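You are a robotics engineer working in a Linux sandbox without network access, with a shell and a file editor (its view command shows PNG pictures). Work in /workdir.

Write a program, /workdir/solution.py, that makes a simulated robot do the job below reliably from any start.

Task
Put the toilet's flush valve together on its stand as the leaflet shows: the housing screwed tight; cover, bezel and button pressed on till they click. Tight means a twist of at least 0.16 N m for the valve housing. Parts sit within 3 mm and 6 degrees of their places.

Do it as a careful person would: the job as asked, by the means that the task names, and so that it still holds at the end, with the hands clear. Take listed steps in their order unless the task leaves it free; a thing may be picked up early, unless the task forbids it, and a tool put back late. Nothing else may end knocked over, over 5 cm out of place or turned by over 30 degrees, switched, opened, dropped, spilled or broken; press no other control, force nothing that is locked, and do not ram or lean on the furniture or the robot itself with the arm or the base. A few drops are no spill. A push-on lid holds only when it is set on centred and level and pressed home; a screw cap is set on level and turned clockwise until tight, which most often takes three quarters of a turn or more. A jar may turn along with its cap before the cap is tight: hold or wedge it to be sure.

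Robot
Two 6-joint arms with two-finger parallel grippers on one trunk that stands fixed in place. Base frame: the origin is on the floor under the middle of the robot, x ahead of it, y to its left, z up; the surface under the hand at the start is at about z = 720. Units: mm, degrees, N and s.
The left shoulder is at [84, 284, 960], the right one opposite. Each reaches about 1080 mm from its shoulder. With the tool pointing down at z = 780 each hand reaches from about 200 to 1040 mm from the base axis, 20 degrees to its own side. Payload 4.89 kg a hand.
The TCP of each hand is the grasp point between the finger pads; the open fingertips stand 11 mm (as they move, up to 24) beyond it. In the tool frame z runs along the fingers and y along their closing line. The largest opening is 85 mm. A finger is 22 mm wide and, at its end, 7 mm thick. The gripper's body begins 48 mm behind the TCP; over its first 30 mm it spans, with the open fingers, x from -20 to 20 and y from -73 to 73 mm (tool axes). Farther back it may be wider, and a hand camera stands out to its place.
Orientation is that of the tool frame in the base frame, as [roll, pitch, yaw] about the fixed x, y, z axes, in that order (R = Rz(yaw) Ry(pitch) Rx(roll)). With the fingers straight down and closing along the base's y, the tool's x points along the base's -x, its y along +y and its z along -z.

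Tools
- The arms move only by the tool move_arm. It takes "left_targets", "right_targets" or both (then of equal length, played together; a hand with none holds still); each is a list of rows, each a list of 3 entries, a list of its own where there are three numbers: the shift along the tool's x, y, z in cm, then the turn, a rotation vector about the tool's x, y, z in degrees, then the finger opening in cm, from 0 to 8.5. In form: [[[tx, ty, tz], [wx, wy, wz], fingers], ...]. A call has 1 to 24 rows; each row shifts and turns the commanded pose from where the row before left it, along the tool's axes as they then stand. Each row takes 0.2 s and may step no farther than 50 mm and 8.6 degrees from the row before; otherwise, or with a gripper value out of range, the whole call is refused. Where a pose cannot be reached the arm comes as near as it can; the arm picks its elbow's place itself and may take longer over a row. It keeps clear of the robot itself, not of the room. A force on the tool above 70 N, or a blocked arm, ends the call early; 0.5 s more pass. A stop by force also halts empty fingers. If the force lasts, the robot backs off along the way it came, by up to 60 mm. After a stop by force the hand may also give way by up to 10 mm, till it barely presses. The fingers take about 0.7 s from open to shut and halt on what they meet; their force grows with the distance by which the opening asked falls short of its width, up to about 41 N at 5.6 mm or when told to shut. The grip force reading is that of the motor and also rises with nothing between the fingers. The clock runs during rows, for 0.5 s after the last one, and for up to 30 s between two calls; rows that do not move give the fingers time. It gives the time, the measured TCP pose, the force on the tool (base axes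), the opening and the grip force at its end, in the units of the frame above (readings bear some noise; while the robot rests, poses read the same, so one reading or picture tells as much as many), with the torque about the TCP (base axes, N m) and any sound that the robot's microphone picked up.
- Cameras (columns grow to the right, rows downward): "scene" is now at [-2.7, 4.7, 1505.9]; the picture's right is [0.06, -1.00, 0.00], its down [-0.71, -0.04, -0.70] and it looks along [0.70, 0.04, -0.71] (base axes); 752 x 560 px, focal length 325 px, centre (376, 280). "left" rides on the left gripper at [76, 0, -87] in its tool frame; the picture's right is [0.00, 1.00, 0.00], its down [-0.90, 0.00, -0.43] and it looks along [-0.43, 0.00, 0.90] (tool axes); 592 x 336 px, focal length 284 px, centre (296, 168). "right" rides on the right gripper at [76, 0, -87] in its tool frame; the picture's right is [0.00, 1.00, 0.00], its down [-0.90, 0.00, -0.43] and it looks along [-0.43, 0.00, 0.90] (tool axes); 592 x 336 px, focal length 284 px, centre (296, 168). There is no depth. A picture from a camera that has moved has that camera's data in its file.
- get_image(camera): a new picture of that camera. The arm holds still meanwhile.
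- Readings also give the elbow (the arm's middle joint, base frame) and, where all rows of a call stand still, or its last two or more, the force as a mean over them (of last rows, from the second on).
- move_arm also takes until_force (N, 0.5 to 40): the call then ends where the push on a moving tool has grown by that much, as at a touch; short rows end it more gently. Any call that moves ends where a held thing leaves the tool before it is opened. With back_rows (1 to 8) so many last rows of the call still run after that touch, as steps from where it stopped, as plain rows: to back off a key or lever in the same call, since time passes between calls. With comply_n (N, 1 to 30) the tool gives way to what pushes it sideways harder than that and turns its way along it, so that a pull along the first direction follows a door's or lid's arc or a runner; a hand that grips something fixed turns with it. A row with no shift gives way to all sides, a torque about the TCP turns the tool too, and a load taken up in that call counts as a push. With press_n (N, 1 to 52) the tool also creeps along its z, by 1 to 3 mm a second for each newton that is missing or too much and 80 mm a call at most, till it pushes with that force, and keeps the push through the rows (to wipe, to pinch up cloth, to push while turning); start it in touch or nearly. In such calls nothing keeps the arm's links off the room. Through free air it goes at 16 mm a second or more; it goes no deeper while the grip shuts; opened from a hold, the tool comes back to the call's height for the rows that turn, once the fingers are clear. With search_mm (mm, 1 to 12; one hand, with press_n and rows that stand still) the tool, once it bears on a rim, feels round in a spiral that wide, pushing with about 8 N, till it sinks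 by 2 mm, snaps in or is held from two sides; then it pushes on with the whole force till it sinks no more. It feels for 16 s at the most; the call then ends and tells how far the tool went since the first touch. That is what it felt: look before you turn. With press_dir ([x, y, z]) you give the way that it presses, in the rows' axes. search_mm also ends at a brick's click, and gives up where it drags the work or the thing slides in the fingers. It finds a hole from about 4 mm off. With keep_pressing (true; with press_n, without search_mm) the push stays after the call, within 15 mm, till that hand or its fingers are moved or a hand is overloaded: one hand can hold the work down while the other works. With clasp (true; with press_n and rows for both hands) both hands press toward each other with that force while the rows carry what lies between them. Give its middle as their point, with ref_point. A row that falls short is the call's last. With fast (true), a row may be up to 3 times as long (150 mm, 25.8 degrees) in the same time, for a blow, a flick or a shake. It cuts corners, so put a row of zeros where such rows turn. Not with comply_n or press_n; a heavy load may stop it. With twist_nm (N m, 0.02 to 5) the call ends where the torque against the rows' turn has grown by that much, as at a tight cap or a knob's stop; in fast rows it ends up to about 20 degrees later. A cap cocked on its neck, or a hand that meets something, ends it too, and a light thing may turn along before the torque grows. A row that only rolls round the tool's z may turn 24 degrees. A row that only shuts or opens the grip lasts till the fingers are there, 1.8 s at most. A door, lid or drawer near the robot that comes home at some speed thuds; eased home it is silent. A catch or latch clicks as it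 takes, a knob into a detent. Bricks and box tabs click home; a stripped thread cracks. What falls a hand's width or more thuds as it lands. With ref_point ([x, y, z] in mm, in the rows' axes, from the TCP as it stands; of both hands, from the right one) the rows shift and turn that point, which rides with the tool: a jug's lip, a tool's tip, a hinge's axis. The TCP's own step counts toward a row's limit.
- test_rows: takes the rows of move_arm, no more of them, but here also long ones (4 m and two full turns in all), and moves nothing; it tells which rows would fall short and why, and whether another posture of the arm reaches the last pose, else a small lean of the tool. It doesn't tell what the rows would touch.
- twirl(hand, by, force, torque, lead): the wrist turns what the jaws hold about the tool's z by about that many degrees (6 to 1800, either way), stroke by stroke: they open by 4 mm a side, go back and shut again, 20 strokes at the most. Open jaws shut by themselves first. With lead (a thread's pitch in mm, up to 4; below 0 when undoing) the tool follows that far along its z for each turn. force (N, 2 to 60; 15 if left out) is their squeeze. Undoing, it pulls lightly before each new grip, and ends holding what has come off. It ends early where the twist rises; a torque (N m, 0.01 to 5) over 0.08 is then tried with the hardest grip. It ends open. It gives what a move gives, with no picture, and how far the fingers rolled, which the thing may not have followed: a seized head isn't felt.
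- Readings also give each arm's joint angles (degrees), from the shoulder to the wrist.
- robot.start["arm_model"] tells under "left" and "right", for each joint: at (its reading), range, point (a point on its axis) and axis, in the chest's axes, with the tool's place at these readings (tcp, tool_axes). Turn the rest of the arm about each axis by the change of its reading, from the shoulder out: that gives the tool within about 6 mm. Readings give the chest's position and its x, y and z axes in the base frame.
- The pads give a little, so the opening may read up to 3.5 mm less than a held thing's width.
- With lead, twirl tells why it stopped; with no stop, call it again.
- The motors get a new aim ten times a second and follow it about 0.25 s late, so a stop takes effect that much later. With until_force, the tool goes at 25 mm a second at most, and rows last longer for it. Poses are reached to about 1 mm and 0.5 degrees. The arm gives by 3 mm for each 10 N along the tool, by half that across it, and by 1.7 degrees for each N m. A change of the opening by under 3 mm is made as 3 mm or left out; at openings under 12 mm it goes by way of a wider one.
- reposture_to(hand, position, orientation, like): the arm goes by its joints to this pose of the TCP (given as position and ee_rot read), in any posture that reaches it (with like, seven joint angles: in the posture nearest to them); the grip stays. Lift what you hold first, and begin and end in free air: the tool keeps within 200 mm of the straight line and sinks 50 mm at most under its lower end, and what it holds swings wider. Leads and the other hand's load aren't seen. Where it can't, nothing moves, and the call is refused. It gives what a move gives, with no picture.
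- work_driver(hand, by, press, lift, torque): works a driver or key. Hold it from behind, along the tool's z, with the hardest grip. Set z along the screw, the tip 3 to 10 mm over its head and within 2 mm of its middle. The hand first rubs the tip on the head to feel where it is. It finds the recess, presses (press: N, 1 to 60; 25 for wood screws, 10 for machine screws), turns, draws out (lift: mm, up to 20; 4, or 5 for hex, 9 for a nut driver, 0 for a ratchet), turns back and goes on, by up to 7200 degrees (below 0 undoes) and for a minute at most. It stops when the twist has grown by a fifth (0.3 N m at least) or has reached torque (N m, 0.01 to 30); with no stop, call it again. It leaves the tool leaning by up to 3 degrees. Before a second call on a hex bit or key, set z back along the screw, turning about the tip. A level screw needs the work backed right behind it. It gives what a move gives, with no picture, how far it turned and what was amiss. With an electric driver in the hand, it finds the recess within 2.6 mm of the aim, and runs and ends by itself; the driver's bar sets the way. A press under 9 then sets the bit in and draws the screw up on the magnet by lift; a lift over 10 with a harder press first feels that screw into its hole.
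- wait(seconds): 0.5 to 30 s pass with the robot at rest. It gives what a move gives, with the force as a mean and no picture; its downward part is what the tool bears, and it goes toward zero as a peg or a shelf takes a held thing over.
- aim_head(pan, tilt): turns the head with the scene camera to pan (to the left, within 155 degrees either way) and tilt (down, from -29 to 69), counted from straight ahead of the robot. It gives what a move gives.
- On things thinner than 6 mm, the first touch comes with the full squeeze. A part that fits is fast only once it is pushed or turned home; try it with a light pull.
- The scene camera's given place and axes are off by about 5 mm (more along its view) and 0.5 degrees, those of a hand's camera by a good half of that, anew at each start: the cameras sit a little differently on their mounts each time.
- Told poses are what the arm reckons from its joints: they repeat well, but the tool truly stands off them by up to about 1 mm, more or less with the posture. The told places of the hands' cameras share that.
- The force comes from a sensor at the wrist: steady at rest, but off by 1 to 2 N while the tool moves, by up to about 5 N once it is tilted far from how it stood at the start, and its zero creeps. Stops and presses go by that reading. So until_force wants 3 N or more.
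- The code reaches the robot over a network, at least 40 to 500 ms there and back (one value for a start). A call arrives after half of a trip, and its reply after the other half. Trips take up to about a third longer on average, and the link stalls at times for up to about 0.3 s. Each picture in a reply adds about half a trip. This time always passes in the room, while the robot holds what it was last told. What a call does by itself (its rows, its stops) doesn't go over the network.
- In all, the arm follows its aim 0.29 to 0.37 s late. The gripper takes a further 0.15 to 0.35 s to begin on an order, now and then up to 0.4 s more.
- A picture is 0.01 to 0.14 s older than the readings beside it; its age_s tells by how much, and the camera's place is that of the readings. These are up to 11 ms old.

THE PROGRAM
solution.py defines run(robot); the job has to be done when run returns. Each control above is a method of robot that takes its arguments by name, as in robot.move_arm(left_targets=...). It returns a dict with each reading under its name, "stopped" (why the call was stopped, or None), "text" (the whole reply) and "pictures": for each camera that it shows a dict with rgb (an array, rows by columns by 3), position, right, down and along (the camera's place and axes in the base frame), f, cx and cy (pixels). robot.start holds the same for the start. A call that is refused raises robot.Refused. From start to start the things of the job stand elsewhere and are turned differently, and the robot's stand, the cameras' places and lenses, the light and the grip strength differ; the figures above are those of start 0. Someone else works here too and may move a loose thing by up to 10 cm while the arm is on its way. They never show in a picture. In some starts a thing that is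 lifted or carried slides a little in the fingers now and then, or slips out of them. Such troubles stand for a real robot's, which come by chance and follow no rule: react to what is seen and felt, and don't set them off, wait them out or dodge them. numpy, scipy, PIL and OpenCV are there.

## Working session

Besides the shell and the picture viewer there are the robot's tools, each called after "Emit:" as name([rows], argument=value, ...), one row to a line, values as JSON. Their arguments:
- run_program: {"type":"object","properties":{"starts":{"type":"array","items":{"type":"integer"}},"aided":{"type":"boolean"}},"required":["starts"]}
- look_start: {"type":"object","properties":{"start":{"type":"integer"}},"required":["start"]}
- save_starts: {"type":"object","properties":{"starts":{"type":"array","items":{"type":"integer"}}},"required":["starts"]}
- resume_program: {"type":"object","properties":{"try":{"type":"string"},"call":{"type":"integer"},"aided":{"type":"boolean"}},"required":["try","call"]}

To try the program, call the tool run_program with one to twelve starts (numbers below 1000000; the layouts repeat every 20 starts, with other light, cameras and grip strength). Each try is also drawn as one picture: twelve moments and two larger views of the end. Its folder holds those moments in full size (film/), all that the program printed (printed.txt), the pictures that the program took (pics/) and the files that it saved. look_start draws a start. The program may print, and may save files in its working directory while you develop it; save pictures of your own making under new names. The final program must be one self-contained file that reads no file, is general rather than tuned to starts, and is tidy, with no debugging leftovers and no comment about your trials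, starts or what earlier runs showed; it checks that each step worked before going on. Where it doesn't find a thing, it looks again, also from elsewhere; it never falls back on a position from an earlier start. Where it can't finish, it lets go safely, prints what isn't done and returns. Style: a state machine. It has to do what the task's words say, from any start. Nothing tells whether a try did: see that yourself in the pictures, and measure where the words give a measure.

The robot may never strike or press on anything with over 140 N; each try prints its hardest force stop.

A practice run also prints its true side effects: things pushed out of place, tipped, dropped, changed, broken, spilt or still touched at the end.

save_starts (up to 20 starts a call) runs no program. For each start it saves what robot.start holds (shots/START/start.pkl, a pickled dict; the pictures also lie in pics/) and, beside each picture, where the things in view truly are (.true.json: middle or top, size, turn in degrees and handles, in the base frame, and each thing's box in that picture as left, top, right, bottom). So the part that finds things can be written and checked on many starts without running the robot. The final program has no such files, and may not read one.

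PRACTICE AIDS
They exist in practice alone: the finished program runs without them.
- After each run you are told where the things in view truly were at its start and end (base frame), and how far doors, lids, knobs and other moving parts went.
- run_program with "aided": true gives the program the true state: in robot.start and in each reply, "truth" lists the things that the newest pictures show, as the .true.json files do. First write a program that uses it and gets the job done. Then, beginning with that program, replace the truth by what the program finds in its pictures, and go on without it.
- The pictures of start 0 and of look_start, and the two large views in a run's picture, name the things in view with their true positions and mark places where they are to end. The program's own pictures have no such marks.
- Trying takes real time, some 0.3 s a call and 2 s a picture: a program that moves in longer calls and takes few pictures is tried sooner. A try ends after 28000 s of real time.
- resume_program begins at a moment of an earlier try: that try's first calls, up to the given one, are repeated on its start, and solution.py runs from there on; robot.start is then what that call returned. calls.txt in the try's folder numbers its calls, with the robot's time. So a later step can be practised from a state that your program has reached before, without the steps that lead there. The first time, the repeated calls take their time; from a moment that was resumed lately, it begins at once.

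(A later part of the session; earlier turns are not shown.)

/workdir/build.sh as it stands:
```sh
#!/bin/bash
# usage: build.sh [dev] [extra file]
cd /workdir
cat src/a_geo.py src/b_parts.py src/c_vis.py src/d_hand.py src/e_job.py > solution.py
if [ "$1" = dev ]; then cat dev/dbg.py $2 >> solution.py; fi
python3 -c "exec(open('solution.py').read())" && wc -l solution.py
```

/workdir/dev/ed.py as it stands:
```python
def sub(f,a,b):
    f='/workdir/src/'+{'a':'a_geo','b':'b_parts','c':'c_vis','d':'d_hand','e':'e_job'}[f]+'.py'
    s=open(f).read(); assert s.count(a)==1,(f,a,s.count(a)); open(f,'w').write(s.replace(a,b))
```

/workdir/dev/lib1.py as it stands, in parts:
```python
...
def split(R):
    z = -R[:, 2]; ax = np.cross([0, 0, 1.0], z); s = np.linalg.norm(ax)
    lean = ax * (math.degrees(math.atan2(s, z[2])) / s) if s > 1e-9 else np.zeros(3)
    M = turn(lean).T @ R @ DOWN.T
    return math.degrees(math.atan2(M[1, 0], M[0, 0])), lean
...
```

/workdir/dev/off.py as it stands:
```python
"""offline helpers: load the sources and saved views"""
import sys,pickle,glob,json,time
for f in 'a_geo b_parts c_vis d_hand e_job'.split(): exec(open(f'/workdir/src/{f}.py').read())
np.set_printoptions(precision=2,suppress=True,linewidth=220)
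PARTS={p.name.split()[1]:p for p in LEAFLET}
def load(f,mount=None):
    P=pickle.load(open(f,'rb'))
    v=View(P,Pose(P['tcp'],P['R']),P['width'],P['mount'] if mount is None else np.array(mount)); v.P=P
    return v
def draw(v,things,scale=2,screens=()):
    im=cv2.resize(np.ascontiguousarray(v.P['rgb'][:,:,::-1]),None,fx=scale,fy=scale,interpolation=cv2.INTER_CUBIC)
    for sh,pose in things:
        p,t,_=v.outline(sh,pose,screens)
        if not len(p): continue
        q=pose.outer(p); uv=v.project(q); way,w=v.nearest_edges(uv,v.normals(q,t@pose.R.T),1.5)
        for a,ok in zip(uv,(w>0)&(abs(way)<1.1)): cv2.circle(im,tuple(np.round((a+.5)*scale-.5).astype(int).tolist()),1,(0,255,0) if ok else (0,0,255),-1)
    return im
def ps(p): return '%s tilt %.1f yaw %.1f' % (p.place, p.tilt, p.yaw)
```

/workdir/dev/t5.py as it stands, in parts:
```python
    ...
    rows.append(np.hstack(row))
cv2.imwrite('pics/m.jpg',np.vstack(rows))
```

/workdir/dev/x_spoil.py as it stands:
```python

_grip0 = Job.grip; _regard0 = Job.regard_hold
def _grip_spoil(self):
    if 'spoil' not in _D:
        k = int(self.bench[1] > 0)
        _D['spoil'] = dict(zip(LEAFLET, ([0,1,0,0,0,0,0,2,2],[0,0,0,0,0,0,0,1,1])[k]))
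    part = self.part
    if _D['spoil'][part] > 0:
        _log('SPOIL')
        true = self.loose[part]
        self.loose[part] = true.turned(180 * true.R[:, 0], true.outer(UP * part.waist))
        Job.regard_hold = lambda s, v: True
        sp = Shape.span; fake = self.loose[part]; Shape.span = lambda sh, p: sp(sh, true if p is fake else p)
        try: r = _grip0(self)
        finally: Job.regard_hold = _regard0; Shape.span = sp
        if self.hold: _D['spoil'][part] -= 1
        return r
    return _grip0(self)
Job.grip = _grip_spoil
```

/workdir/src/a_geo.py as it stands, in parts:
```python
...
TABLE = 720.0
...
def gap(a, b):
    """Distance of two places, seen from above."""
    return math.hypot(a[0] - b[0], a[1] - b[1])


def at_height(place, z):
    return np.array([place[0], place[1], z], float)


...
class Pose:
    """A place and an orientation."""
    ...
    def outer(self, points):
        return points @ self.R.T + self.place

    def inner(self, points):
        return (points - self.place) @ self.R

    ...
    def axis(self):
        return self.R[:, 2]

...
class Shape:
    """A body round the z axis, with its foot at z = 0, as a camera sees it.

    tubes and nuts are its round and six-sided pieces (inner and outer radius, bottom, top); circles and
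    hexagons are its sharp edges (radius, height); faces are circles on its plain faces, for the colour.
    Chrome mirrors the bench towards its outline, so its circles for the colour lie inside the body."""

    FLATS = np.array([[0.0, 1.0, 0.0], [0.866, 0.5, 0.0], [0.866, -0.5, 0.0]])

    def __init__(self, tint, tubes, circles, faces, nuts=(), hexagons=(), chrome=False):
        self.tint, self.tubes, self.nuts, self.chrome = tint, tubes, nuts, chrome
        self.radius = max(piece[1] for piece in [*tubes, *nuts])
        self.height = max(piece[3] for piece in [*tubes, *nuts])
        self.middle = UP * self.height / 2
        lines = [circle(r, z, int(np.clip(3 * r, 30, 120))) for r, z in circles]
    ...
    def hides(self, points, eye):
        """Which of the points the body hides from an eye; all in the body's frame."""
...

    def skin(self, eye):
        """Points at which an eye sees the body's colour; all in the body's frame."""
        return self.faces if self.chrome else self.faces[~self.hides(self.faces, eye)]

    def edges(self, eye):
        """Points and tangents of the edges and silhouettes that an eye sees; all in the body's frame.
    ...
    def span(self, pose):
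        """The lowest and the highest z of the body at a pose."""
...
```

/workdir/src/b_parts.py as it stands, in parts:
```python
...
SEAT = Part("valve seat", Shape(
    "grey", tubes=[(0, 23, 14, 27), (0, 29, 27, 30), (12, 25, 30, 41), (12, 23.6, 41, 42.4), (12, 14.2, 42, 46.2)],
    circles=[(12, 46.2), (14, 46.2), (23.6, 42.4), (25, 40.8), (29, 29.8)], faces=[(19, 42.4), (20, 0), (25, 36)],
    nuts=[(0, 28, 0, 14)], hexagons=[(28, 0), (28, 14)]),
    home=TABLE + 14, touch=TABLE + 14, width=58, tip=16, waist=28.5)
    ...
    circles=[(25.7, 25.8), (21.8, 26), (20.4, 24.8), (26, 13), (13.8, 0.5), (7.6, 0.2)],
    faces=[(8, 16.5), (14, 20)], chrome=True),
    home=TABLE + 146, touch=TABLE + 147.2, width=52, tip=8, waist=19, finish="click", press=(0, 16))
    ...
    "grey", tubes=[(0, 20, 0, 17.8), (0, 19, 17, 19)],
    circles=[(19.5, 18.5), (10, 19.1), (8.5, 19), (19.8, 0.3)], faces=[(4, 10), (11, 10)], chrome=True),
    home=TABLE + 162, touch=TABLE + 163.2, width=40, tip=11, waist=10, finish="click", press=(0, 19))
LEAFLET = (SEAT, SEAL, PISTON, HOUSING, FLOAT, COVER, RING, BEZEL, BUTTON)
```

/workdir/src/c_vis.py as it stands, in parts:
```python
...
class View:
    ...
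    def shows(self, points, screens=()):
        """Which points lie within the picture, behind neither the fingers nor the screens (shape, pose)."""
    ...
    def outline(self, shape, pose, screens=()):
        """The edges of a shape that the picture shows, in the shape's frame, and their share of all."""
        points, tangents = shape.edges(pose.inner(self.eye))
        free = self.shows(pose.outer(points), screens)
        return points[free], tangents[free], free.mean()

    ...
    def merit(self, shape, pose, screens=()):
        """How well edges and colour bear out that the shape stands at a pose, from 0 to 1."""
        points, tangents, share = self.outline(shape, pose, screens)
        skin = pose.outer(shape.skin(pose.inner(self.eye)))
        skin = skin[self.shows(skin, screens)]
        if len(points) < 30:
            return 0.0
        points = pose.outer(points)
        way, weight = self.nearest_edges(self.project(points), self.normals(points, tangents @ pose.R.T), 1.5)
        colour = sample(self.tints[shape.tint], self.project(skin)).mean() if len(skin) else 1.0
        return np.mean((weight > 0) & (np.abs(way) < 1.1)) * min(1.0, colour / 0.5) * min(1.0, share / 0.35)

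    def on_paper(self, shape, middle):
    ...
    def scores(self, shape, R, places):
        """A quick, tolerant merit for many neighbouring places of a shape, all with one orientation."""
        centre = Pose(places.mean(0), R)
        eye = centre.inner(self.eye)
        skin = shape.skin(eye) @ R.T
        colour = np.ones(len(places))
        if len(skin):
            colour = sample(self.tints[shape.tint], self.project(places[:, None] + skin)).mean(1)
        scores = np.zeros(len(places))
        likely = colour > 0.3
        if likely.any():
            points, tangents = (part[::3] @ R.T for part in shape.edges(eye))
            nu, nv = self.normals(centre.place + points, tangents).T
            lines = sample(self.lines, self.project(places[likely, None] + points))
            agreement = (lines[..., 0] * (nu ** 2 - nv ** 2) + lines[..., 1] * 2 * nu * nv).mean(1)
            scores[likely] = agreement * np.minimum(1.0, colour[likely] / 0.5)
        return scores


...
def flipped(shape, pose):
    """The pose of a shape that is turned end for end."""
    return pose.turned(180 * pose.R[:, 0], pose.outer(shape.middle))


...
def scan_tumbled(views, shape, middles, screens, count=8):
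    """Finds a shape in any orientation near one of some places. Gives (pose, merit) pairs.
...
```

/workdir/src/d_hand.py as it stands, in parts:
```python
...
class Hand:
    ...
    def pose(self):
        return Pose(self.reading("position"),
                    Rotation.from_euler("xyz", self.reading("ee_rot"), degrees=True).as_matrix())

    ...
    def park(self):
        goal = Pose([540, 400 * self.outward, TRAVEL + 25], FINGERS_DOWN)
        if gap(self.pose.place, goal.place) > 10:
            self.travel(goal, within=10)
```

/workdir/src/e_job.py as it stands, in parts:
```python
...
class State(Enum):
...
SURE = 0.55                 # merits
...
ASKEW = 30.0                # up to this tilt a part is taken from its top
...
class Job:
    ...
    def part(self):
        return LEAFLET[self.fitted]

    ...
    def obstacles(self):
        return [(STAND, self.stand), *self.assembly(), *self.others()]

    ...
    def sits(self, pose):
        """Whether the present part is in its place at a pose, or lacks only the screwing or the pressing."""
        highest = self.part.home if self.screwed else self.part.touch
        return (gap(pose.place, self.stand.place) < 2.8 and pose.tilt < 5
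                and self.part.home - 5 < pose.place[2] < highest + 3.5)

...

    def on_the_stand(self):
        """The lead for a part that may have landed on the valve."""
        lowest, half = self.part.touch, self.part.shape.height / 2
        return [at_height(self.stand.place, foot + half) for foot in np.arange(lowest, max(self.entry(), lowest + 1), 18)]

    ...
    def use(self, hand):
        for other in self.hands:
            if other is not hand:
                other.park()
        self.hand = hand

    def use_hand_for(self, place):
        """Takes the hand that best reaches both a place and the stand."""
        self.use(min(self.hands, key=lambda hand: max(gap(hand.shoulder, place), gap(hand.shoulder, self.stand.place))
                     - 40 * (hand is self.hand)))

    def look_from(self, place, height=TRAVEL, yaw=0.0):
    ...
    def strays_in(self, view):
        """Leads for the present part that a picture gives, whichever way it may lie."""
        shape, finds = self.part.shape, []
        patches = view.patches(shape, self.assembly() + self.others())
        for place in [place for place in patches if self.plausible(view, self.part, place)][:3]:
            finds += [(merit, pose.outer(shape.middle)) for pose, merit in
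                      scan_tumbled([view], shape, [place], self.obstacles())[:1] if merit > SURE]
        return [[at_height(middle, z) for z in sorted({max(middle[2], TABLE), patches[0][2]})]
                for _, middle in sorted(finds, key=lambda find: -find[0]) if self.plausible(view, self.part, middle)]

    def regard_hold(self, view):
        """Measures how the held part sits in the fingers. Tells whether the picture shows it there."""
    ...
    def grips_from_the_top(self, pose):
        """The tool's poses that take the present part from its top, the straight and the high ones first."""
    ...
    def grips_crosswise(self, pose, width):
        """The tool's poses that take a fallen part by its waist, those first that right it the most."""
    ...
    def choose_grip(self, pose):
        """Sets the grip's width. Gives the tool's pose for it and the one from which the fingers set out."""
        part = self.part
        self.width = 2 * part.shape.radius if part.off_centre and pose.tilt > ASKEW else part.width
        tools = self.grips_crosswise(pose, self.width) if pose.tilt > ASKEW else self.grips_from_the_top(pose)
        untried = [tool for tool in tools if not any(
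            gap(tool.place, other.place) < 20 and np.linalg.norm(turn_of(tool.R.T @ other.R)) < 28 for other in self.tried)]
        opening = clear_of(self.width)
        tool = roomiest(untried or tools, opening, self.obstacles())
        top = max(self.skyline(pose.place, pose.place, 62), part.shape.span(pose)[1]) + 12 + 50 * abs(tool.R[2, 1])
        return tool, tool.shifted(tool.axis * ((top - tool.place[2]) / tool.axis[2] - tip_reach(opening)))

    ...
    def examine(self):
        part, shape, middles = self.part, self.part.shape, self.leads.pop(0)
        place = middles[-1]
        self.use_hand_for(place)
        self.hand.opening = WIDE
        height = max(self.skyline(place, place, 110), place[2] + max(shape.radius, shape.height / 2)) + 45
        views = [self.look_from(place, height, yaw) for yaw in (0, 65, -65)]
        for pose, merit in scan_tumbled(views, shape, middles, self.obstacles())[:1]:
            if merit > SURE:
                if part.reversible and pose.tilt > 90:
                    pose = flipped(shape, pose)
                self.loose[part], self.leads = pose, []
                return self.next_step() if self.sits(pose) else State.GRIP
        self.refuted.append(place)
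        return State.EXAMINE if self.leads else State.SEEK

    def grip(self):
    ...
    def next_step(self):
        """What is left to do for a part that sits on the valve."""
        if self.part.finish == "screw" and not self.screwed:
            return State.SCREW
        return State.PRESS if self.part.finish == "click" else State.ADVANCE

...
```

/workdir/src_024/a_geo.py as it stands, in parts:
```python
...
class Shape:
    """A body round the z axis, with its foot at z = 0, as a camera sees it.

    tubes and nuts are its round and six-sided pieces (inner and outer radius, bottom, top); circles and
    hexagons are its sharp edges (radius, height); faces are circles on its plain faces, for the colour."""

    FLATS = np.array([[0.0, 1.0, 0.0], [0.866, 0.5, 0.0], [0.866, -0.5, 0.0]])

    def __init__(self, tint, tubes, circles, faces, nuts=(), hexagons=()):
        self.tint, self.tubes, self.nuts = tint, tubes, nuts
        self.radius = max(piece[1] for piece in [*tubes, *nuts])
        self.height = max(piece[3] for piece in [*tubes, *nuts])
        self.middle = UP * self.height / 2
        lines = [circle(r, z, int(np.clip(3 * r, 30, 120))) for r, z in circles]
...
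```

```bash
cd /workdir && export OMP_NUM_THREADS=1 OPENBLAS_NUM_THREADS=1 && python3 - <<'EOF'
exec(open('/workdir/dev/ed.py').read())
sub('a','''    hexagons are its sharp edges (radius, height); faces are circles on its plain faces, for the colour.
    Chrome mirrors the bench towards its outline, so its circles for the colour lie inside the body."""
''','''    hexagons are its sharp edges (radius, height); faces are circles on its plain faces, for the colour."""
''')
sub('a','''    def skin(self, eye):
        """Points at which an eye sees the body's colour; all in the body's frame."""
        return self.faces if self.chrome else self.faces[~self.hides(self.faces, eye)]
''','''    def mirrors_the_bench(self, pose):
        """Chrome on its side does, and then shows neither its colour nor all of its edges."""
        return self.chrome and abs(pose.axis[2]) < 0.8

    def skin(self, pose, eye):
        """Points in the base frame at which an eye sees the body's own colour."""
        seen = ~self.hides(self.faces, pose.inner(eye)) & (not self.mirrors_the_bench(pose))
        return pose.outer(self.faces[seen])
''')
sub('b','faces=[(8, 16.5), (14, 20)], chrome=True','faces=[(8, 16.5), (23.7, 26), (20, 13)], chrome=True')
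sub('b',', faces=[(4, 10), (11, 10)], chrome=True',',\n    faces=[(4, 19), (14.5, 19), (12, 0)], chrome=True')
sub('c','skin = pose.outer(shape.skin(pose.inner(self.eye)))','skin = shape.skin(pose, self.eye)')
sub('c','''        return np.mean((weight > 0) & (np.abs(way) < 1.1)) * min(1.0, colour / 0.5) * min(1.0, share / 0.35)
''','''        met = np.mean((weight > 0) & (np.abs(way) < 1.1)) / (0.85 if shape.mirrors_the_bench(pose) else 1.0)
        return min(1.0, met) * min(1.0, colour / 0.5) * min(1.0, share / 0.35)
''')
sub('c','''        eye = centre.inner(self.eye)
        skin = shape.skin(eye) @ R.T
''','''        skin = shape.skin(centre, self.eye) - centre.place
''')
sub('c','for part in shape.edges(eye))','for part in shape.edges(centre.inner(self.eye)))')
EOF
cat > dev/t9.py <<'EOF'
exec(open('/workdir/dev/off.py').read())
from multiprocessing import Pool
class R_: start={}; Refused=Exception
def job(v):
    P=v.P; J=Job(R_); J.stand=Pose(*P['stand']); J.bench=J.stand.place; J.fitted=P['fitted']
    J.loose={p:Pose(*P['loose'][p.name]) for p in LEAFLET if p.name in P['loose'] and p is not J.part}
    J.hold=P['hold'] and Pose(*P['hold']); return J
def lasttruth(f,name):
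    r,b=f.rsplit('/',1); 
    for g in sorted(glob.glob(r+'/v*.pkl'),reverse=True):
        if g<=f:
            t=pickle.load(open(g,'rb'))['truth'].get(name)
            if t: return t
def one(f):
    v=load(f); J=job(v); sh=J.part.shape; t=lasttruth(f,J.part.name); c=np.array(t['centre']); st=f.split('_')[-2]
    o='%s %s t%d '%(f[9:-4],c,t['tilt'])
    if st=='examine':
        k=int(f.split('/')[-1][1:4]); r=f.rsplit('/',1)[0]
        vs=[load(g) for j in range(3) for g in glob.glob('%s/v%03d_examine*'%(r,k+j))]
        m=at_height(v.tool.place,740); F=scan_tumbled(vs,sh,[m],J.obstacles()); seen=[]
        for p,mm in F:
            if any(p.axis@q>0.95 for q in seen): continue
            seen.append(p.axis); o+='| %.2f %s d%.0f '%(mm,p.axis.round(1),np.linalg.norm(p.outer(sh.middle)-c))
            if len(seen)==2: break
    elif st=='seek':
        o+='vis %d '%v.shows(c)+str([int(gap(l[-1],c)) for l in J.strays_in(v)])
    elif st=='grip' and J.hold:
        o+='%s %s %.2f'%(J.regard_hold(v),J.hold.axis,v.merit(sh,v.tool@J.hold))
    return o
if __name__=='__main__':
    cv2.setNumThreads(1); fs=[]
    for spec in sys.argv[1:]:
        r,n,lim=spec.split(':'); L=sorted(glob.glob('runs/%s/v*_%s.pkl'%(r,n))); i=0; got=[]
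        while i<len(L):
            st=L[i].split('_')[-2]
            if st in('examine','seek','grip') and i>2: got.append(L[i])
            i+=3 if st=='examine' else 1
        fs+=got[:int(lim)]
    with Pool(2) as P:
        for o in P.map(one,fs,1): print(o)
EOF
time python3 dev/t9.py 026_start22:button:16 026_start41:button:16 026_start41:bezel:5 026_start22:bezel:5 024_start15:bezel:16 024_start1:button:10
```

```text
start22/v063_examine_button [557. -50. 740.] t90 | 0.74 [-0.  1.  0.] d2 | 0.71 [-0. -1. -0.] d1 
start22/v066_grip_button [557. -50. 740.] t90 True [ 0.77 -0.   -0.64] 0.95
start22/v067_seek_button [554. -50. 740.] t90 vis 1 [188, 4]
start22/v068_seek_button [554. -50. 740.] t90 vis 1 [1]
start22/v069_examine_button [554. -50. 740.] t90 | 0.72 [ 0.  1. -0.] d1 | 0.64 [-0. -1.  0.] d1 
start22/v072_grip_button [554. -50. 740.] t90 True [-0.87 -0.01 -0.49] 0.80
start22/v073_examine_button [558. 189. 740.] t90 | 0.74 [-0.  1. -0.] d2 | 0.65 [ 0. -1.  0.] d1 
start22/v076_grip_button [558. 189. 740.] t90 True [ 0.84 -0.01 -0.55] 1.00
start22/v077_seek_button [553. 189. 740.] t90 vis 1 [164]
start22/v078_examine_button [553. 189. 740.] t90 | 0.42 [-0.6  0.8 -0. ] d195 | 0.36 [-0.9 -0.  -0.4] d196 
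start22/v081_seek_button [553. 189. 740.] t90 vis 1 [130, 277]
start22/v082_seek_button [553. 189. 740.] t90 vis 1 [6, 147]
start22/v083_examine_button [553. 189. 740.] t90 | 0.84 [ 0.  1. -0.] d1 | 0.69 [-0. -1.  0.] d1 
start22/v086_grip_button [554. 189. 740.] t90 True [-0.87 -0.03 -0.49] 0.71
start22/v087_examine_button [545. 189. 740.] t90 | 0.78 [-0.  1. -0.] d1 | 0.68 [ 0. -1.  0.] d1 
start22/v090_grip_button [545. 189. 740.] t90 True [ 0.83  0.05 -0.56] 0.94
start41/v060_examine_button [470. -52. 740.] t90 | 0.65 [-0. -1. -0.] d1 | 0.61 [0. 1. 0.] d1 
start41/v063_seek_button [470. -52. 740.] t90 vis 1 [133]
start41/v064_seek_button [470. -52. 740.] t90 vis 1 [196, 1]
start41/v065_seek_button [470. -52. 740.] t90 vis 1 [1, 138]
start41/v066_seek_button [470. -52. 740.] t90 vis 1 [1, 126, 178]
start41/v067_examine_button [470. -52. 740.] t90 | 0.00 [ 0.4 -0.6  0.7] d209 | 0.00 [-0.4  0.6 -0.7] d211 
start41/v070_seek_button [470. -52. 740.] t90 vis 1 [2, 166]
start41/v071_seek_button [470. -52. 740.] t90 vis 0 [120, 207]
start41/v072_examine_button [470. -52. 740.] t90 | 0.58 [-0.6  0.7 -0.5] d200 | 0.60 [ 0.6 -0.7  0.5] d200 
start41/v075_grip_button [470. -52. 740.] t90 False [ 0.88 -0.07 -0.48] 0.17
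start41/v076_seek_button [470. -52. 740.] t90 vis 0 [112]
start41/v077_seek_button [470. -52. 740.] t90 vis 0 [205, 113, 196]
start41/v078_seek_button [470. -52. 740.] t90 vis 1 [1, 188]
start41/v079_seek_button [470. -52. 740.] t90 vis 0 [342, 232]
start41/v080_seek_button [470. -52. 740.] t90 vis 0 [314, 288]
start41/v081_seek_button [470. -52. 740.] t90 vis 0 [114, 115, 233]
start41/v047_examine_bezel [471. 125. 733.] t0 | 0.19 [ 0.5 -0.8  0.4] d42 | 0.18 [-0.   0.9 -0.4] d40 
start41/v050_seek_bezel [471. 125. 733.] t0 vis 1 [8, 145]
start41/v051_examine_bezel [471. 125. 733.] t0 | 0.74 [-0.  0.  1.] d1 | 0.57 [-0.6  0.4  0.7] d4 
start41/v054_grip_bezel [471. 126. 733.] t0 True [-0.  0. -1.] 0.75
start22/v050_examine_bezel [557. 244. 733.] t0 | 0.23 [0.4 0.9 0.3] d33 | 0.20 [-0.5 -0.7 -0.4] d41 
start22/v053_seek_bezel [557. 244. 733.] t0 vis 1 [215, 4]
start22/v054_examine_bezel [557. 244. 733.] t0 | 0.69 [0. 0. 1.] d2 | 0.55 [-0.6  0.4  0.7] d3 
start22/v057_grip_bezel [557. 244. 733.] t0 True [ 0.01 -0.   -1.  ] 0.73
start15/v107_examine_bezel [ 458. -138.  746.] t90 | 0.71 [-0. -1. -0.] d1 | 0.53 [-0.   1.   0.1] d11 
start15/v110_seek_bezel [ 458. -138.  746.] t90 vis 1 []
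start15/v111_seek_bezel [ 458. -138.  746.] t90 vis 1 [133, 4]
start15/v112_seek_bezel [ 458. -138.  746.] t90 vis 1 [2]
start15/v113_examine_bezel [ 458. -138.  746.] t90 | 0.43 [-1.   0.  -0.1] d101 | 0.45 [ 1.  -0.   0.1] d125 
start15/v116_examine_bezel [ 458. -138.  746.] t90 | 0.60 [-1.   0.  -0.1] d238 | 0.46 [ 1.  -0.   0.1] d232 
start15/v119_seek_bezel [ 458. -138.  746.] t90 vis 1 [155]
start15/v120_seek_bezel [ 458. -138.  746.] t90 vis 1 []
start15/v121_examine_bezel [ 458. -138.  746.] t90 | 0.41 [-1.  0. -0.] d144 | 0.38 [ 1.  -0.   0.3] d129 
start15/v124_examine_bezel [ 458. -138.  746.] t90 | 0.40 [-1.  0. -0.] d282 | 0.36 [ 1.  -0.   0.3] d296 
start15/v127_examine_bezel [ 458. -138.  746.] t90 | 0.41 [-1.  0. -0.] d369 | 0.41 [ 1.  -0.   0.3] d388 
start15/v130_seek_bezel [ 458. -138.  746.] t90 vis 0 [135]
start15/v131_examine_bezel [ 458. -138.  746.] t90 | 0.51 [-1.   0.  -0.2] d143 | 0.47 [0.9 0.  0.3] d123 
start15/v134_seek_bezel [ 458. -138.  746.] t90 vis 0 [194, 130]
start15/v135_examine_bezel [ 458. -138.  746.] t90 | 0.50 [-1.   0.  -0.2] d139 | 0.46 [ 1.  -0.   0.1] d126 
start15/v138_examine_bezel [ 458. -138.  746.] t90 | 0.74 [-0.8 -0.  -0.5] d194 | 0.67 [-0.6  0.1 -0.8] d209 
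start1/v126_examine_button [467. -54. 740.] t90 | 0.82 [-0.  1. -0.] d1 | 0.75 [-0. -1.  0.] d1 
start1/v129_seek_button [467. -54. 740.] t90 vis 1 []
start1/v130_seek_button [467. -54. 740.] t90 vis 1 [0]
start1/v131_seek_button [467. -54. 740.] t90 vis 1 [3, 118]
start1/v132_examine_button [467. -54. 740.] t90 | 0.43 [-1.  -0.  -0.2] d151 | 0.39 [1.  0.  0.1] d144 
start1/v135_examine_button [467. -54. 740.] t90 | 0.40 [-1.  -0.  -0.3] d113 | 0.39 [1.  0.  0.3] d116 
start1/v138_examine_button [467. -54. 740.] t90 | 0.42 [1.  0.  0.3] d184 | 0.41 [-1.  -0.  -0.3] d184 
start1/v141_seek_button [467. -54. 740.] t90 vis 1 [117, 1, 182]
start1/v142_examine_button [467. -54. 740.] t90 | 0.48 [-0.2 -0.7 -0.7] d192 | 0.48 [0.2 0.6 0.7] d192 
start1/v145_seek_button [467. -54. 740.] t90 vis 1 [1, 260, 188]
real	1m40.431s
user	3m15.729s
sys	0m0.992s
```

View /workdir/start0/pics/000_scene.png

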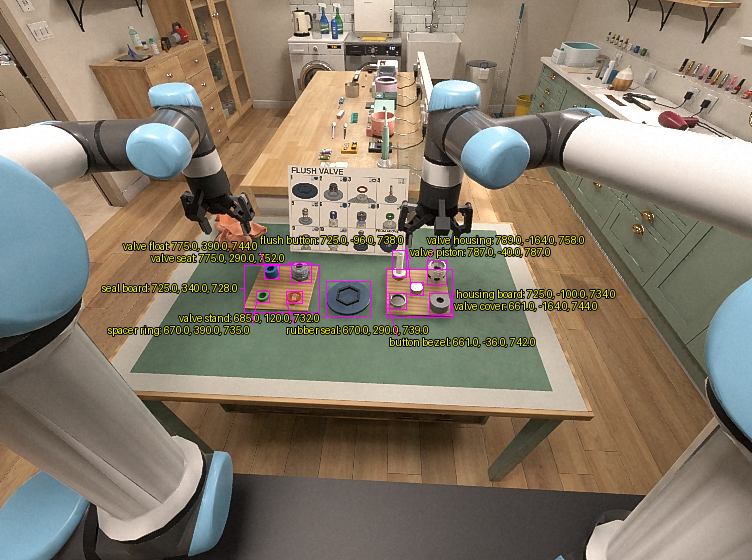

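```bash
cd /workdir && export OMP_NUM_THREADS=1 OPENBLAS_NUM_THREADS=1 && cat > dev/t10.py <<'EOF'
exec(open('/workdir/dev/t9.py').read().split("if __name__")[0])
rows=[]
for r,k in [(a.split(':')[0],int(a.split(':')[1])) for a in sys.argv[1:]]:
    vs=[load(glob.glob('runs/%s/v%03d*'%(r,k+j))[0]) for j in range(3)]; J=job(vs[0]); sh=J.part.shape
    p,m=scan_tumbled(vs,sh,[at_height(vs[0].tool.place,740)],J.obstacles())[0]
    print(r,k,p.outer(sh.middle),sh.span(p),p.axis,[(round(v.merit(sh,p,J.obstacles()),2),len(v.outline(sh,p,J.obstacles())[0])) for v in vs])
    rows.append(np.hstack([draw(v,[(sh,p)],1,J.obstacles()) for v in vs]))
cv2.imwrite('pics/m.jpg',np.vstack(rows))
EOF
python3 dev/t10.py 024_start15:116 024_start15:138 026_start41:72
```

```text
024_start15 116 [ 303.71 -314.58  705.37] (np.float64(678.2678085466579), np.float64(731.2248794001855)) [-0.99  0.01 -0.11] [(np.float64(0.37), 143), (np.float64(0.77), 83), (np.float64(0.65), 76)]
024_start15 138 [620.34 -31.08 741.65] (np.float64(712.923503702902), np.float64(763.4688127977661)) [-0.84 -0.04 -0.54] [(np.float64(0.75), 60), (np.float64(0.68), 61), (np.float64(0.8), 57)]
026_start41 72 [613.94  86.72 736.2 ] (np.float64(714.7063544214217), np.float64(758.2921438471111)) [-0.58  0.65 -0.49] [(np.float64(0.75), 39), (np.float64(0.32), 33), (np.float64(0.68), 47)]
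```

View /workdir/pics/m.jpg

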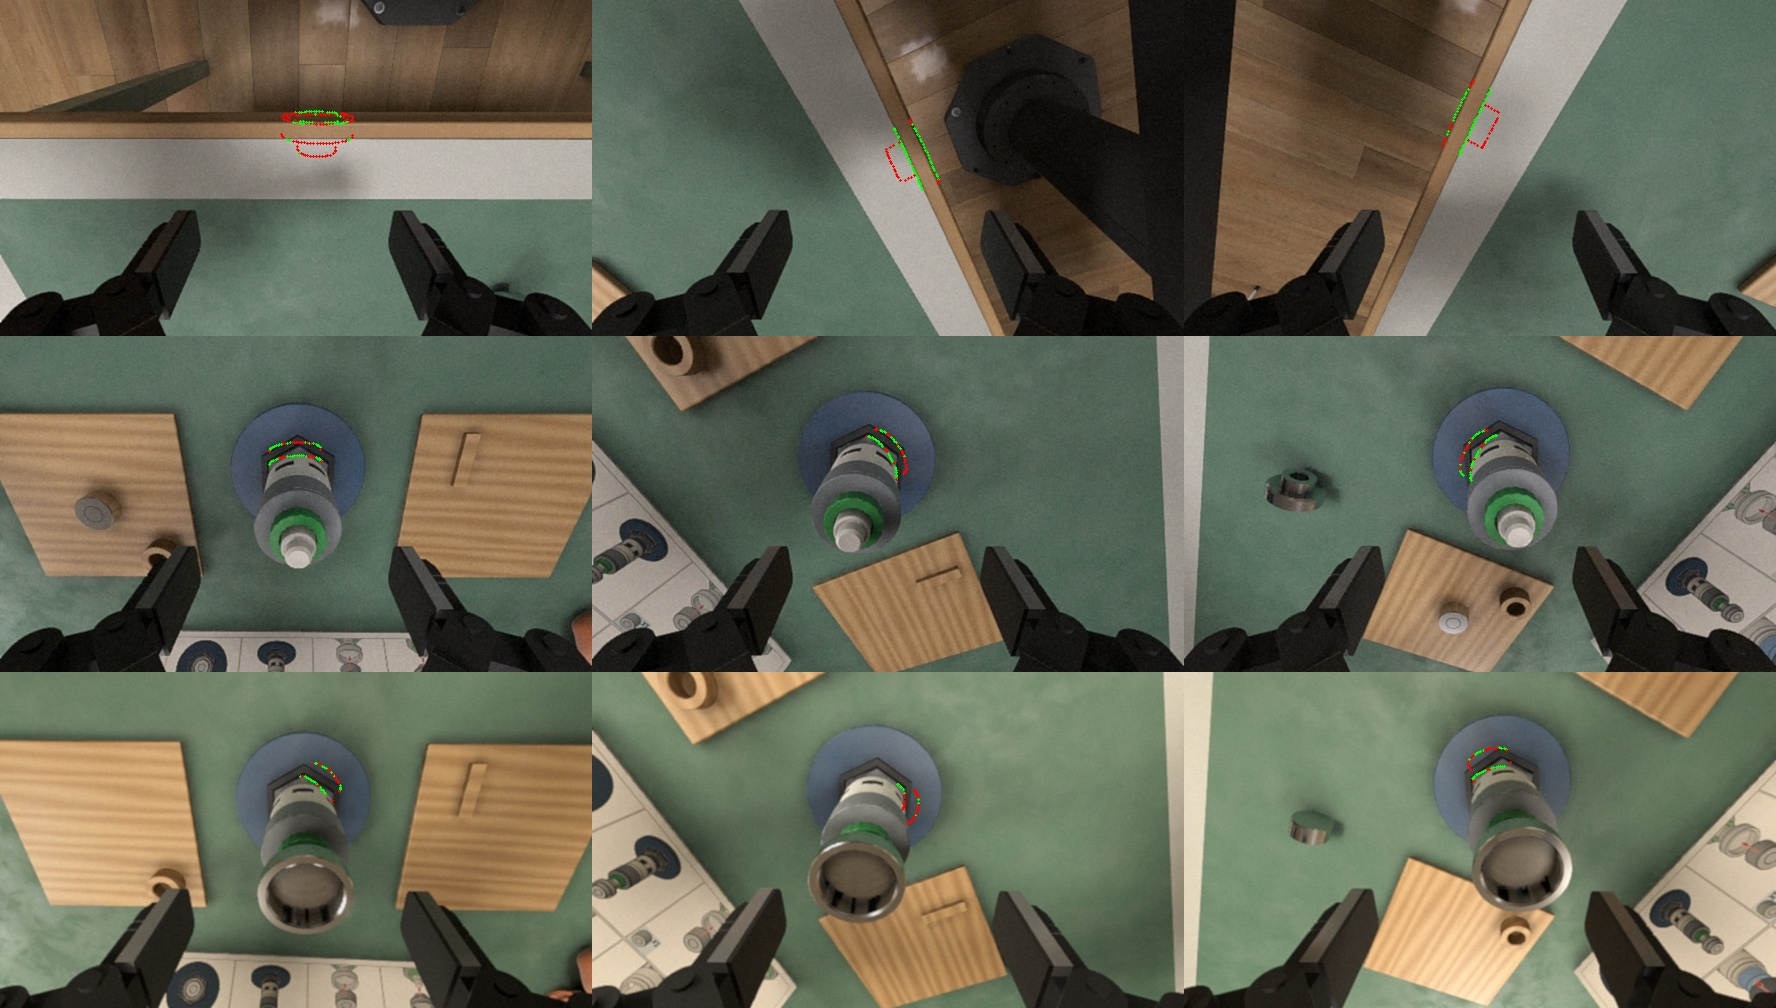

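```bash
cd /workdir && export OMP_NUM_THREADS=1 OPENBLAS_NUM_THREADS=1 && python3 - <<'EOF'
exec(open('/workdir/dev/ed.py').read())
sub('e','''    def on_the_stand(self):''','''    def possible(self, pose, slack):
        """Whether the present part is, at a pose, neither sunk into the bench nor inside the valve."""
        shape = self.part.shape
        middle = pose.outer(shape.middle)
        inside = (gap(middle, self.stand.place) < SEAT.shape.radius + min(shape.radius, shape.height / 2) - 4
                  and middle[2] < self.part.home - 5)
        return not inside and shape.span(pose)[0] > TABLE - slack

    def on_the_stand(self):''')
sub('e','''            finds += [(merit, pose.outer(shape.middle)) for pose, merit in
                      scan_tumbled([view], shape, [place], self.obstacles())[:1] if merit > SURE]
''','''            finds += [(merit, pose.outer(shape.middle))
                      for pose, merit in scan_tumbled([view], shape, [place], self.obstacles())
                      if merit > SURE and self.possible(pose, 20)][:1]
''')
sub('e','''        for pose, merit in scan_tumbled(views, shape, middles, self.obstacles())[:1]:
            if merit > SURE:
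                if part.reversible and pose.tilt > 90:
                    pose = flipped(shape, pose)
                self.loose[part], self.leads = pose, []
                return self.next_step() if self.sits(pose) else State.GRIP
        self.refuted.append(place)
        return State.EXAMINE if self.leads else State.SEEK
''','''        finds = [find for find in scan_tumbled(views, shape, middles, self.obstacles()) if self.possible(find[0], 5)]
        if not finds or finds[0][1] < SURE:
            self.refuted.append(place)
            return State.EXAMINE if self.leads else State.SEEK
        pose = finds[0][0]
        if part.reversible and pose.tilt > 90:
            pose = flipped(shape, pose)
        self.loose[part], self.leads = pose, []
        return self.next_step() if self.sits(pose) else State.GRIP
''')
sub('e','''        """Takes the hand that best reaches both a place and the stand."""
        self.use(min(self.hands, key=lambda hand: max(gap(hand.shoulder, place), gap(hand.shoulder, self.stand.place))
                     - 40 * (hand is self.hand)))
''','''        """Takes the hand that best reaches both a place and the stand, without crossing far to the other side."""
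        def stretch(hand):
            return max(gap(hand.shoulder, place), gap(hand.shoulder, self.stand.place)) - 40 * (hand is self.hand)

        self.use(min([hand for hand in self.hands if place[1] * hand.outward > -190], key=stretch))
''')
sub('d','goal = Pose([540, 400 * self.outward,','goal = Pose([520, 460 * self.outward,')
sub('e','''        self.width = 2 * part.shape.radius if part.off_centre and pose.tilt > ASKEW else part.width
        tools = self.grips_crosswise(pose, self.width) if pose.tilt > ASKEW else self.grips_from_the_top(pose)
''','''        fallen = pose.tilt > (2 * ASKEW if part.off_centre else ASKEW)
        self.width = 2 * part.shape.radius if fallen and part.off_centre else part.width
        tools = self.grips_crosswise(pose, self.width) if fallen else self.grips_from_the_top(pose)
''')
s=open('/workdir/dev/t9.py').read().replace("F=scan_tumbled(vs,sh,[m],J.obstacles());","F=[x for x in scan_tumbled(vs,sh,[m],J.obstacles()) if J.possible(x[0],5)];"); open('/workdir/dev/t9.py','w').write(s)
EOF
python3 dev/t9.py 026_start22:button:14 026_start41:button:16 024_start15:bezel:16 024_start1:button:10 | cut -c1-130
```

```text
start22/v063_examine_button [557. -50. 740.] t90 | 0.74 [-0.  1.  0.] d2 | 0.71 [-0. -1. -0.] d1 
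start22/v066_grip_button [557. -50. 740.] t90 True [ 0.77 -0.   -0.64] 0.95
start22/v067_seek_button [554. -50. 740.] t90 vis 1 [188, 4]
start22/v068_seek_button [554. -50. 740.] t90 vis 1 [1]
start22/v069_examine_button [554. -50. 740.] t90 | 0.72 [ 0.  1. -0.] d1 | 0.64 [-0. -1.  0.] d1 
start22/v072_grip_button [554. -50. 740.] t90 True [-0.87 -0.01 -0.49] 0.80
start22/v073_examine_button [558. 189. 740.] t90 | 0.74 [-0.  1. -0.] d2 | 0.65 [ 0. -1.  0.] d1 
start22/v076_grip_button [558. 189. 740.] t90 True [ 0.84 -0.01 -0.55] 1.00
start22/v077_seek_button [553. 189. 740.] t90 vis 1 [164, 2]
start22/v078_examine_button [553. 189. 740.] t90 
start22/v081_seek_button [553. 189. 740.] t90 vis 1 [130, 277, 2]
start22/v082_seek_button [553. 189. 740.] t90 vis 1 [6, 147]
start22/v083_examine_button [553. 189. 740.] t90 | 0.84 [ 0.  1. -0.] d1 | 0.69 [-0. -1.  0.] d1 
start22/v086_grip_button [554. 189. 740.] t90 True [-0.87 -0.03 -0.49] 0.71
start41/v060_examine_button [470. -52. 740.] t90 | 0.65 [-0. -1. -0.] d1 | 0.61 [0. 1. 0.] d1 
start41/v063_seek_button [470. -52. 740.] t90 vis 1 [133, 6]
start41/v064_seek_button [470. -52. 740.] t90 vis 1 [1]
start41/v065_seek_button [470. -52. 740.] t90 vis 1 [1, 138]
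start41/v066_seek_button [470. -52. 740.] t90 vis 1 [1, 126, 178]
start41/v067_examine_button [470. -52. 740.] t90 
start41/v070_seek_button [470. -52. 740.] t90 vis 1 [2, 166]
start41/v071_seek_button [470. -52. 740.] t90 vis 0 [120]
start41/v072_examine_button [470. -52. 740.] t90 
start41/v075_grip_button [470. -52. 740.] t90 False [ 0.88 -0.07 -0.48] 0.17
start41/v076_seek_button [470. -52. 740.] t90 vis 0 [112]
start41/v077_seek_button [470. -52. 740.] t90 vis 0 [113, 196]
start41/v078_seek_button [470. -52. 740.] t90 vis 1 [1]
start41/v079_seek_button [470. -52. 740.] t90 vis 0 [342]
start41/v080_seek_button [470. -52. 740.] t90 vis 0 [314, 288]
start41/v081_seek_button [470. -52. 740.] t90 vis 0 [114, 115]
start15/v107_examine_bezel [ 458. -138.  746.] t90 | 0.71 [-0. -1. -0.] d1 | 0.53 [-0.   1.   0.1] d11 
start15/v110_seek_bezel [ 458. -138.  746.] t90 vis 1 []
start15/v111_seek_bezel [ 458. -138.  746.] t90 vis 1 [133, 4]
start15/v112_seek_bezel [ 458. -138.  746.] t90 vis 1 [2]
start15/v113_examine_bezel [ 458. -138.  746.] t90 | 0.43 [-1.   0.  -0.1] d101 | 0.45 [ 1.  -0.   0.1] d125 
start15/v116_examine_bezel [ 458. -138.  746.] t90 | 0.41 [-1.   0.  -0.1] d235 | 0.39 [ 0.9 -0.   0.3] d218 
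start15/v119_seek_bezel [ 458. -138.  746.] t90 vis 1 [155, 1]
start15/v120_seek_bezel [ 458. -138.  746.] t90 vis 1 []
start15/v121_examine_bezel [ 458. -138.  746.] t90 | 0.38 [ 1.  -0.   0.3] d129 | 0.37 [-1.   0.  -0.3] d119 
start15/v124_examine_bezel [ 458. -138.  746.] t90 | 0.37 [-1.   0.  -0.3] d299 | 0.36 [ 1.  -0.   0.3] d296 
start15/v127_examine_bezel [ 458. -138.  746.] t90 | 0.41 [ 1.  -0.   0.3] d388 | 0.35 [-1.   0.  -0.3] d362 
start15/v130_seek_bezel [ 458. -138.  746.] t90 vis 0 [135]
start15/v131_examine_bezel [ 458. -138.  746.] t90 | 0.50 [-1.  -0.  -0.1] d134 | 0.33 [1.  0.  0.1] d134 
start15/v134_seek_bezel [ 458. -138.  746.] t90 vis 0 [130]
start15/v135_examine_bezel [ 458. -138.  746.] t90 | 0.46 [ 1.  -0.   0.1] d126 | 0.37 [0.9 0.  0.5] d131 
start15/v138_examine_bezel [ 458. -138.  746.] t90 
start1/v126_examine_button [467. -54. 740.] t90 | 0.82 [-0.  1. -0.] d1 | 0.75 [-0. -1.  0.] d1 
start1/v129_seek_button [467. -54. 740.] t90 vis 1 [6]
start1/v130_seek_button [467. -54. 740.] t90 vis 1 [0]
start1/v131_seek_button [467. -54. 740.] t90 vis 1 [3, 118]
start1/v132_examine_button [467. -54. 740.] t90 | 0.39 [1.  0.  0.1] d144 | 0.33 [-1.  -0.  -0.2] d149 
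start1/v135_examine_button [467. -54. 740.] t90 | 0.39 [1.  0.  0.3] d116 | 0.30 [-1.  -0.  -0.3] d146 
start1/v138_examine_button [467. -54. 740.] t90 | 0.42 [1.  0.  0.3] d184 | 0.33 [-1.  -0.  -0.3] d215 
start1/v141_seek_button [467. -54. 740.] t90 vis 1 [117, 1, 182]
start1/v142_examine_button [467. -54. 740.] t90 | 0.28 [-0.1  1.   0.1] d197 | 0.10 [-0.7 -0.6 -0.2] d176 
start1/v145_seek_button [467. -54. 740.] t90 vis 1 [1, 260, 188]
```

```bash
cd /workdir && sed -i 's/(\[0,1,0,0,0,0,0,2,2\]/([0,0,0,0,0,0,0,2,2]/' dev/x_spoil.py && ./build.sh dev dev/x_spoil.py
```

```text
1355 solution.py
```

Emit:
run_program(starts=[22,23,35,41], aided=true)

```text
start 22: the program ran to its end; ended at 654 s after 271 calls; force stops 0; side effects: none; picture: runs/027_start22/film.png
truly, at the start (base frame, mm): valve stand middle [735.0, 70.0, 732.0], turned -90.0 degrees; valve seat middle [825.0, 240.0, 752.0], turned -90.0 degrees; rubber seal middle [720.0, 240.0, 739.0], turned -90.0 degrees; valve piston middle [837.0, -90.0, 787.0], turned -90.0 degrees; valve float middle [825.0, 340.0, 744.0], turned -90.0 degrees; spacer ring middle [720.0, 340.0, 735.0], turned -90.0 degrees; valve housing middle [839.0, -214.0, 758.0], turned -90.0 degrees; valve cover middle [711.0, -214.0, 744.0], turned -90.0 degrees; button bezel middle [711.0, -86.0, 742.0], turned -90.0 degrees; flush button middle [775.0, -146.0, 738.0], turned -90.0 degrees; seal board middle [775.0, 290.0, 728.0], turned -90.0 degrees; housing board middle [775.0, -150.0, 734.0], turned -90.0 degrees
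truly, at the end (base frame, mm): valve stand middle [735.0, 70.0, 732.0], turned -90.0 degrees; valve seat middle [735.0, 70.0, 757.0], turned -92.0 degrees; valve housing middle [735.0, 70.0, 793.0], turned 96.0 degrees; valve cover middle [735.0, 70.0, 831.0], turned -89.0 degrees; button bezel middle [736.0, 70.0, 879.0], turned 176.0 degrees; flush button middle [736.0, 70.0, 892.0], turned 8.0 degrees; seal board middle [775.0, 290.0, 728.0], turned -90.0 degrees
valve seat: fitted
rubber seal: fitted
valve piston: fitted
valve housing: tight at 0.27 N m
valve housing: fitted
valve float: fitted
valve cover: clicked
valve cover: fitted
spacer ring: fitted
button bezel: clicked
button bezel: fitted
flush button: clicked
flush button: fitted
The flush valve is put together.

start 23: the program ran to its end; ended at 704 s after 330 calls; force stops 0; side effects: none; picture: runs/027_start23/film.png
truly, at the start (base frame, mm): valve stand middle [685.0, -30.0, 732.0], turned -90.0 degrees; valve seat middle [775.0, 140.0, 752.0], turned -90.0 degrees; rubber seal middle [670.0, 140.0, 739.0], turned -90.0 degrees; valve piston middle [787.0, -190.0, 787.0], turned -90.0 degrees; valve float middle [775.0, 240.0, 744.0], turned -90.0 degrees; spacer ring middle [670.0, 240.0, 735.0], turned -90.0 degrees; valve housing middle [789.0, -314.0, 758.0], turned -90.0 degrees; valve cover middle [661.0, -314.0, 744.0], turned -90.0 degrees; button bezel middle [661.0, -186.0, 742.0], turned -90.0 degrees; flush button middle [725.0, -246.0, 738.0], turned -90.0 degrees; seal board middle [725.0, 190.0, 728.0], turned -90.0 degrees; housing board middle [725.0, -250.0, 734.0], turned -90.0 degrees
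truly, at the end (base frame, mm): valve stand middle [685.0, -30.0, 732.0], turned -90.0 degrees; valve seat middle [685.0, -30.0, 757.0], turned -91.0 degrees; valve piston middle [686.0, -30.0, 820.0], turned -72.0 degrees; spacer ring middle [686.0, -30.0, 852.0], turned -90.0 degrees; valve housing middle [685.0, -30.0, 793.0], turned 94.0 degrees; valve cover middle [685.0, -30.0, 831.0], turned -90.0 degrees; button bezel middle [686.0, -30.0, 879.0], turned 81.0 degrees; flush button middle [686.0, -30.0, 892.0], turned 48.0 degrees; housing board middle [725.0, -250.0, 734.0], turned -90.0 degrees; seal board middle [725.0, 190.0, 728.0], turned -90.0 degrees
valve seat: fitted
rubber seal: fitted
valve piston: fitted
valve housing: tight at 0.28 N m
valve housing: fitted
valve float: fitted
valve cover: clicked
valve cover: fitted
spacer ring: fitted
button bezel: clicked
button bezel: fitted
flush button: clicked
flush button: fitted
The flush valve is put together.

start 35: the program ran to its end; ended at 896 s after 353 calls; force stops 0; side effects: none; picture: runs/027_start35/film.png
truly, at the start (base frame, mm): valve stand middle [635.0, -30.0, 732.0], turned -90.0 degrees; valve seat middle [725.0, 140.0, 752.0], turned -90.0 degrees; rubber seal middle [620.0, 140.0, 739.0], turned -90.0 degrees; valve piston middle [737.0, -190.0, 787.0], turned -90.0 degrees; valve float middle [725.0, 240.0, 744.0], turned -90.0 degrees; spacer ring middle [620.0, 240.0, 735.0], turned -90.0 degrees; valve housing middle [739.0, -314.0, 758.0], turned -90.0 degrees; valve cover middle [611.0, -314.0, 744.0], turned -90.0 degrees; button bezel middle [611.0, -186.0, 742.0], turned -90.0 degrees; flush button middle [675.0, -246.0, 738.0], turned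 -90.0 degrees; housing board middle [675.0, -250.0, 734.0], turned -90.0 degrees; seal board middle [675.0, 190.0, 728.0], turned -90.0 degrees; flush valve leaflet middle [975.0, -8.0, 853.0], turned -90.0 degrees
truly, at the end (base frame, mm): valve stand middle [635.0, -30.0, 732.0], turned -90.0 degrees; valve seat middle [636.0, -30.0, 757.0], turned -91.0 degrees; valve piston middle [636.0, -30.0, 820.0], turned -91.0 degrees; spacer ring middle [636.0, -30.0, 852.0], turned -99.0 degrees; valve housing middle [636.0, -30.0, 793.0], turned 100.0 degrees; valve cover middle [636.0, -30.0, 831.0], turned -87.0 degrees; button bezel middle [636.0, -30.0, 879.0], turned -125.0 degrees; flush button middle [636.0, -30.0, 892.0], turned 148.0 degrees; housing board middle [675.0, -250.0, 734.0], turned -90.0 degrees; seal board middle [675.0, 190.0, 728.0], turned -90.0 degrees
carry: stopped in row 3 (left hand): the held thing left the tool; the commanded pose is now the measured one
valve seat: slipped out of the fingers
valve seat: fitted
rubber seal: fitted
valve piston: fitted
valve housing: tight at 0.27 N m
valve housing: fitted
valve float: fitted
valve cover: clicked
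valve cover: fitted
spacer ring: fitted
button bezel: clicked
button bezel: fitted
set_down: stopped in row 19 (right hand): the held thing left the tool; the commanded pose is now the measured one
flush button: slipped out of the fingers
flush button: clicked
flush button: fitted
The flush valve is put together.

start 41: the program ran to its end; ended at 652 s after 298 calls; force stops 0; side effects: none; picture: runs/027_start41/film.png
truly, at the start (base frame, mm): valve stand middle [635.0, 70.0, 732.0], turned -90.0 degrees; valve seat middle [725.0, 240.0, 752.0], turned -90.0 degrees; rubber seal middle [620.0, 240.0, 739.0], turned -90.0 degrees; valve piston middle [737.0, -90.0, 787.0], turned -90.0 degrees; valve float middle [725.0, 340.0, 744.0], turned -90.0 degrees; spacer ring middle [620.0, 340.0, 735.0], turned -90.0 degrees; valve housing middle [739.0, -214.0, 758.0], turned -90.0 degrees; valve cover middle [611.0, -214.0, 744.0], turned -90.0 degrees; button bezel middle [611.0, -86.0, 742.0], turned -90.0 degrees; flush button middle [675.0, -146.0, 738.0], turned -90.0 degrees; seal board middle [675.0, 290.0, 728.0], turned -90.0 degrees; housing board middle [675.0, -150.0, 734.0], turned -90.0 degrees; flush valve leaflet middle [961.0, 77.0, 853.0], turned -92.0 degrees
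truly, at the end (base frame, mm): valve stand middle [635.0, 70.0, 732.0], turned -90.0 degrees; valve seat middle [635.0, 70.0, 757.0], turned -92.0 degrees; spacer ring middle [636.0, 70.0, 852.0], turned -97.0 degrees; valve housing middle [635.0, 70.0, 793.0], turned 96.0 degrees; valve cover middle [635.0, 70.0, 831.0], turned -89.0 degrees; button bezel middle [636.0, 70.0, 879.0], turned -32.0 degrees; flush button middle [636.0, 70.0, 892.0], turned -11.0 degrees; seal board middle [675.0, 290.0, 728.0], turned -90.0 degrees; housing board middle [675.0, -150.0, 734.0], turned -90.0 degrees
valve seat: fitted
rubber seal: fitted
valve piston: fitted
valve housing: tight at 0.29 N m
valve housing: fitted
valve float: fitted
valve cover: clicked
valve cover: fitted
spacer ring: fitted
button bezel: clicked
button bezel: fitted
flush button: clicked
flush button: fitted
The flush valve is put together.
```

```bash
cd /workdir; python3 dev/seq.py runs/027_* | cut -c1-300; for s in 22 23 35 41; do grep "press_n" runs/027_start$s/log.txt | tail -1 | sed 's/.*TRUE//'; done; ./build.sh dev dev/x_drop.py
```

```text
027_start22 654s maxF 3 button:D | bezel  ksGDXkXGcIr?P | button  ksGDXGDXGcIr?P
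027_start23 704s maxF 4 seat:G | bezel  ksGDXkXGDXGDXGcIr?P | button  ksGDXGDXGDXGDXGcIr?P
027_start35 896s maxF 3 button:D | seat @(0,0,757)t0 ksGc!? | bezel  ksGDXGDXGDXkXGDXkXGcIr?P | button @(-169,-213,740)t90 ksGD!kXGDXGDXGDXGcIr?P
027_start41 652s maxF 2 button:G | bezel  ksGDXkXkXGDXGcIr?P | button  ksGDXGDXGcIr?P
 [737.0, 70.0, 891.0] yaw 8.0 tilt 0 z [882.0, 901.0]
 [687.0, -29.0, 891.0] yaw 48.0 tilt 0 z [882.0, 901.0]
 [636.0, -30.0, 891.0] yaw 148.0 tilt 0 z [882.0, 901.0]
 [636.0, 70.0, 892.0] yaw -11.0 tilt 0 z [882.0, 901.0]
1362 solution.py
```

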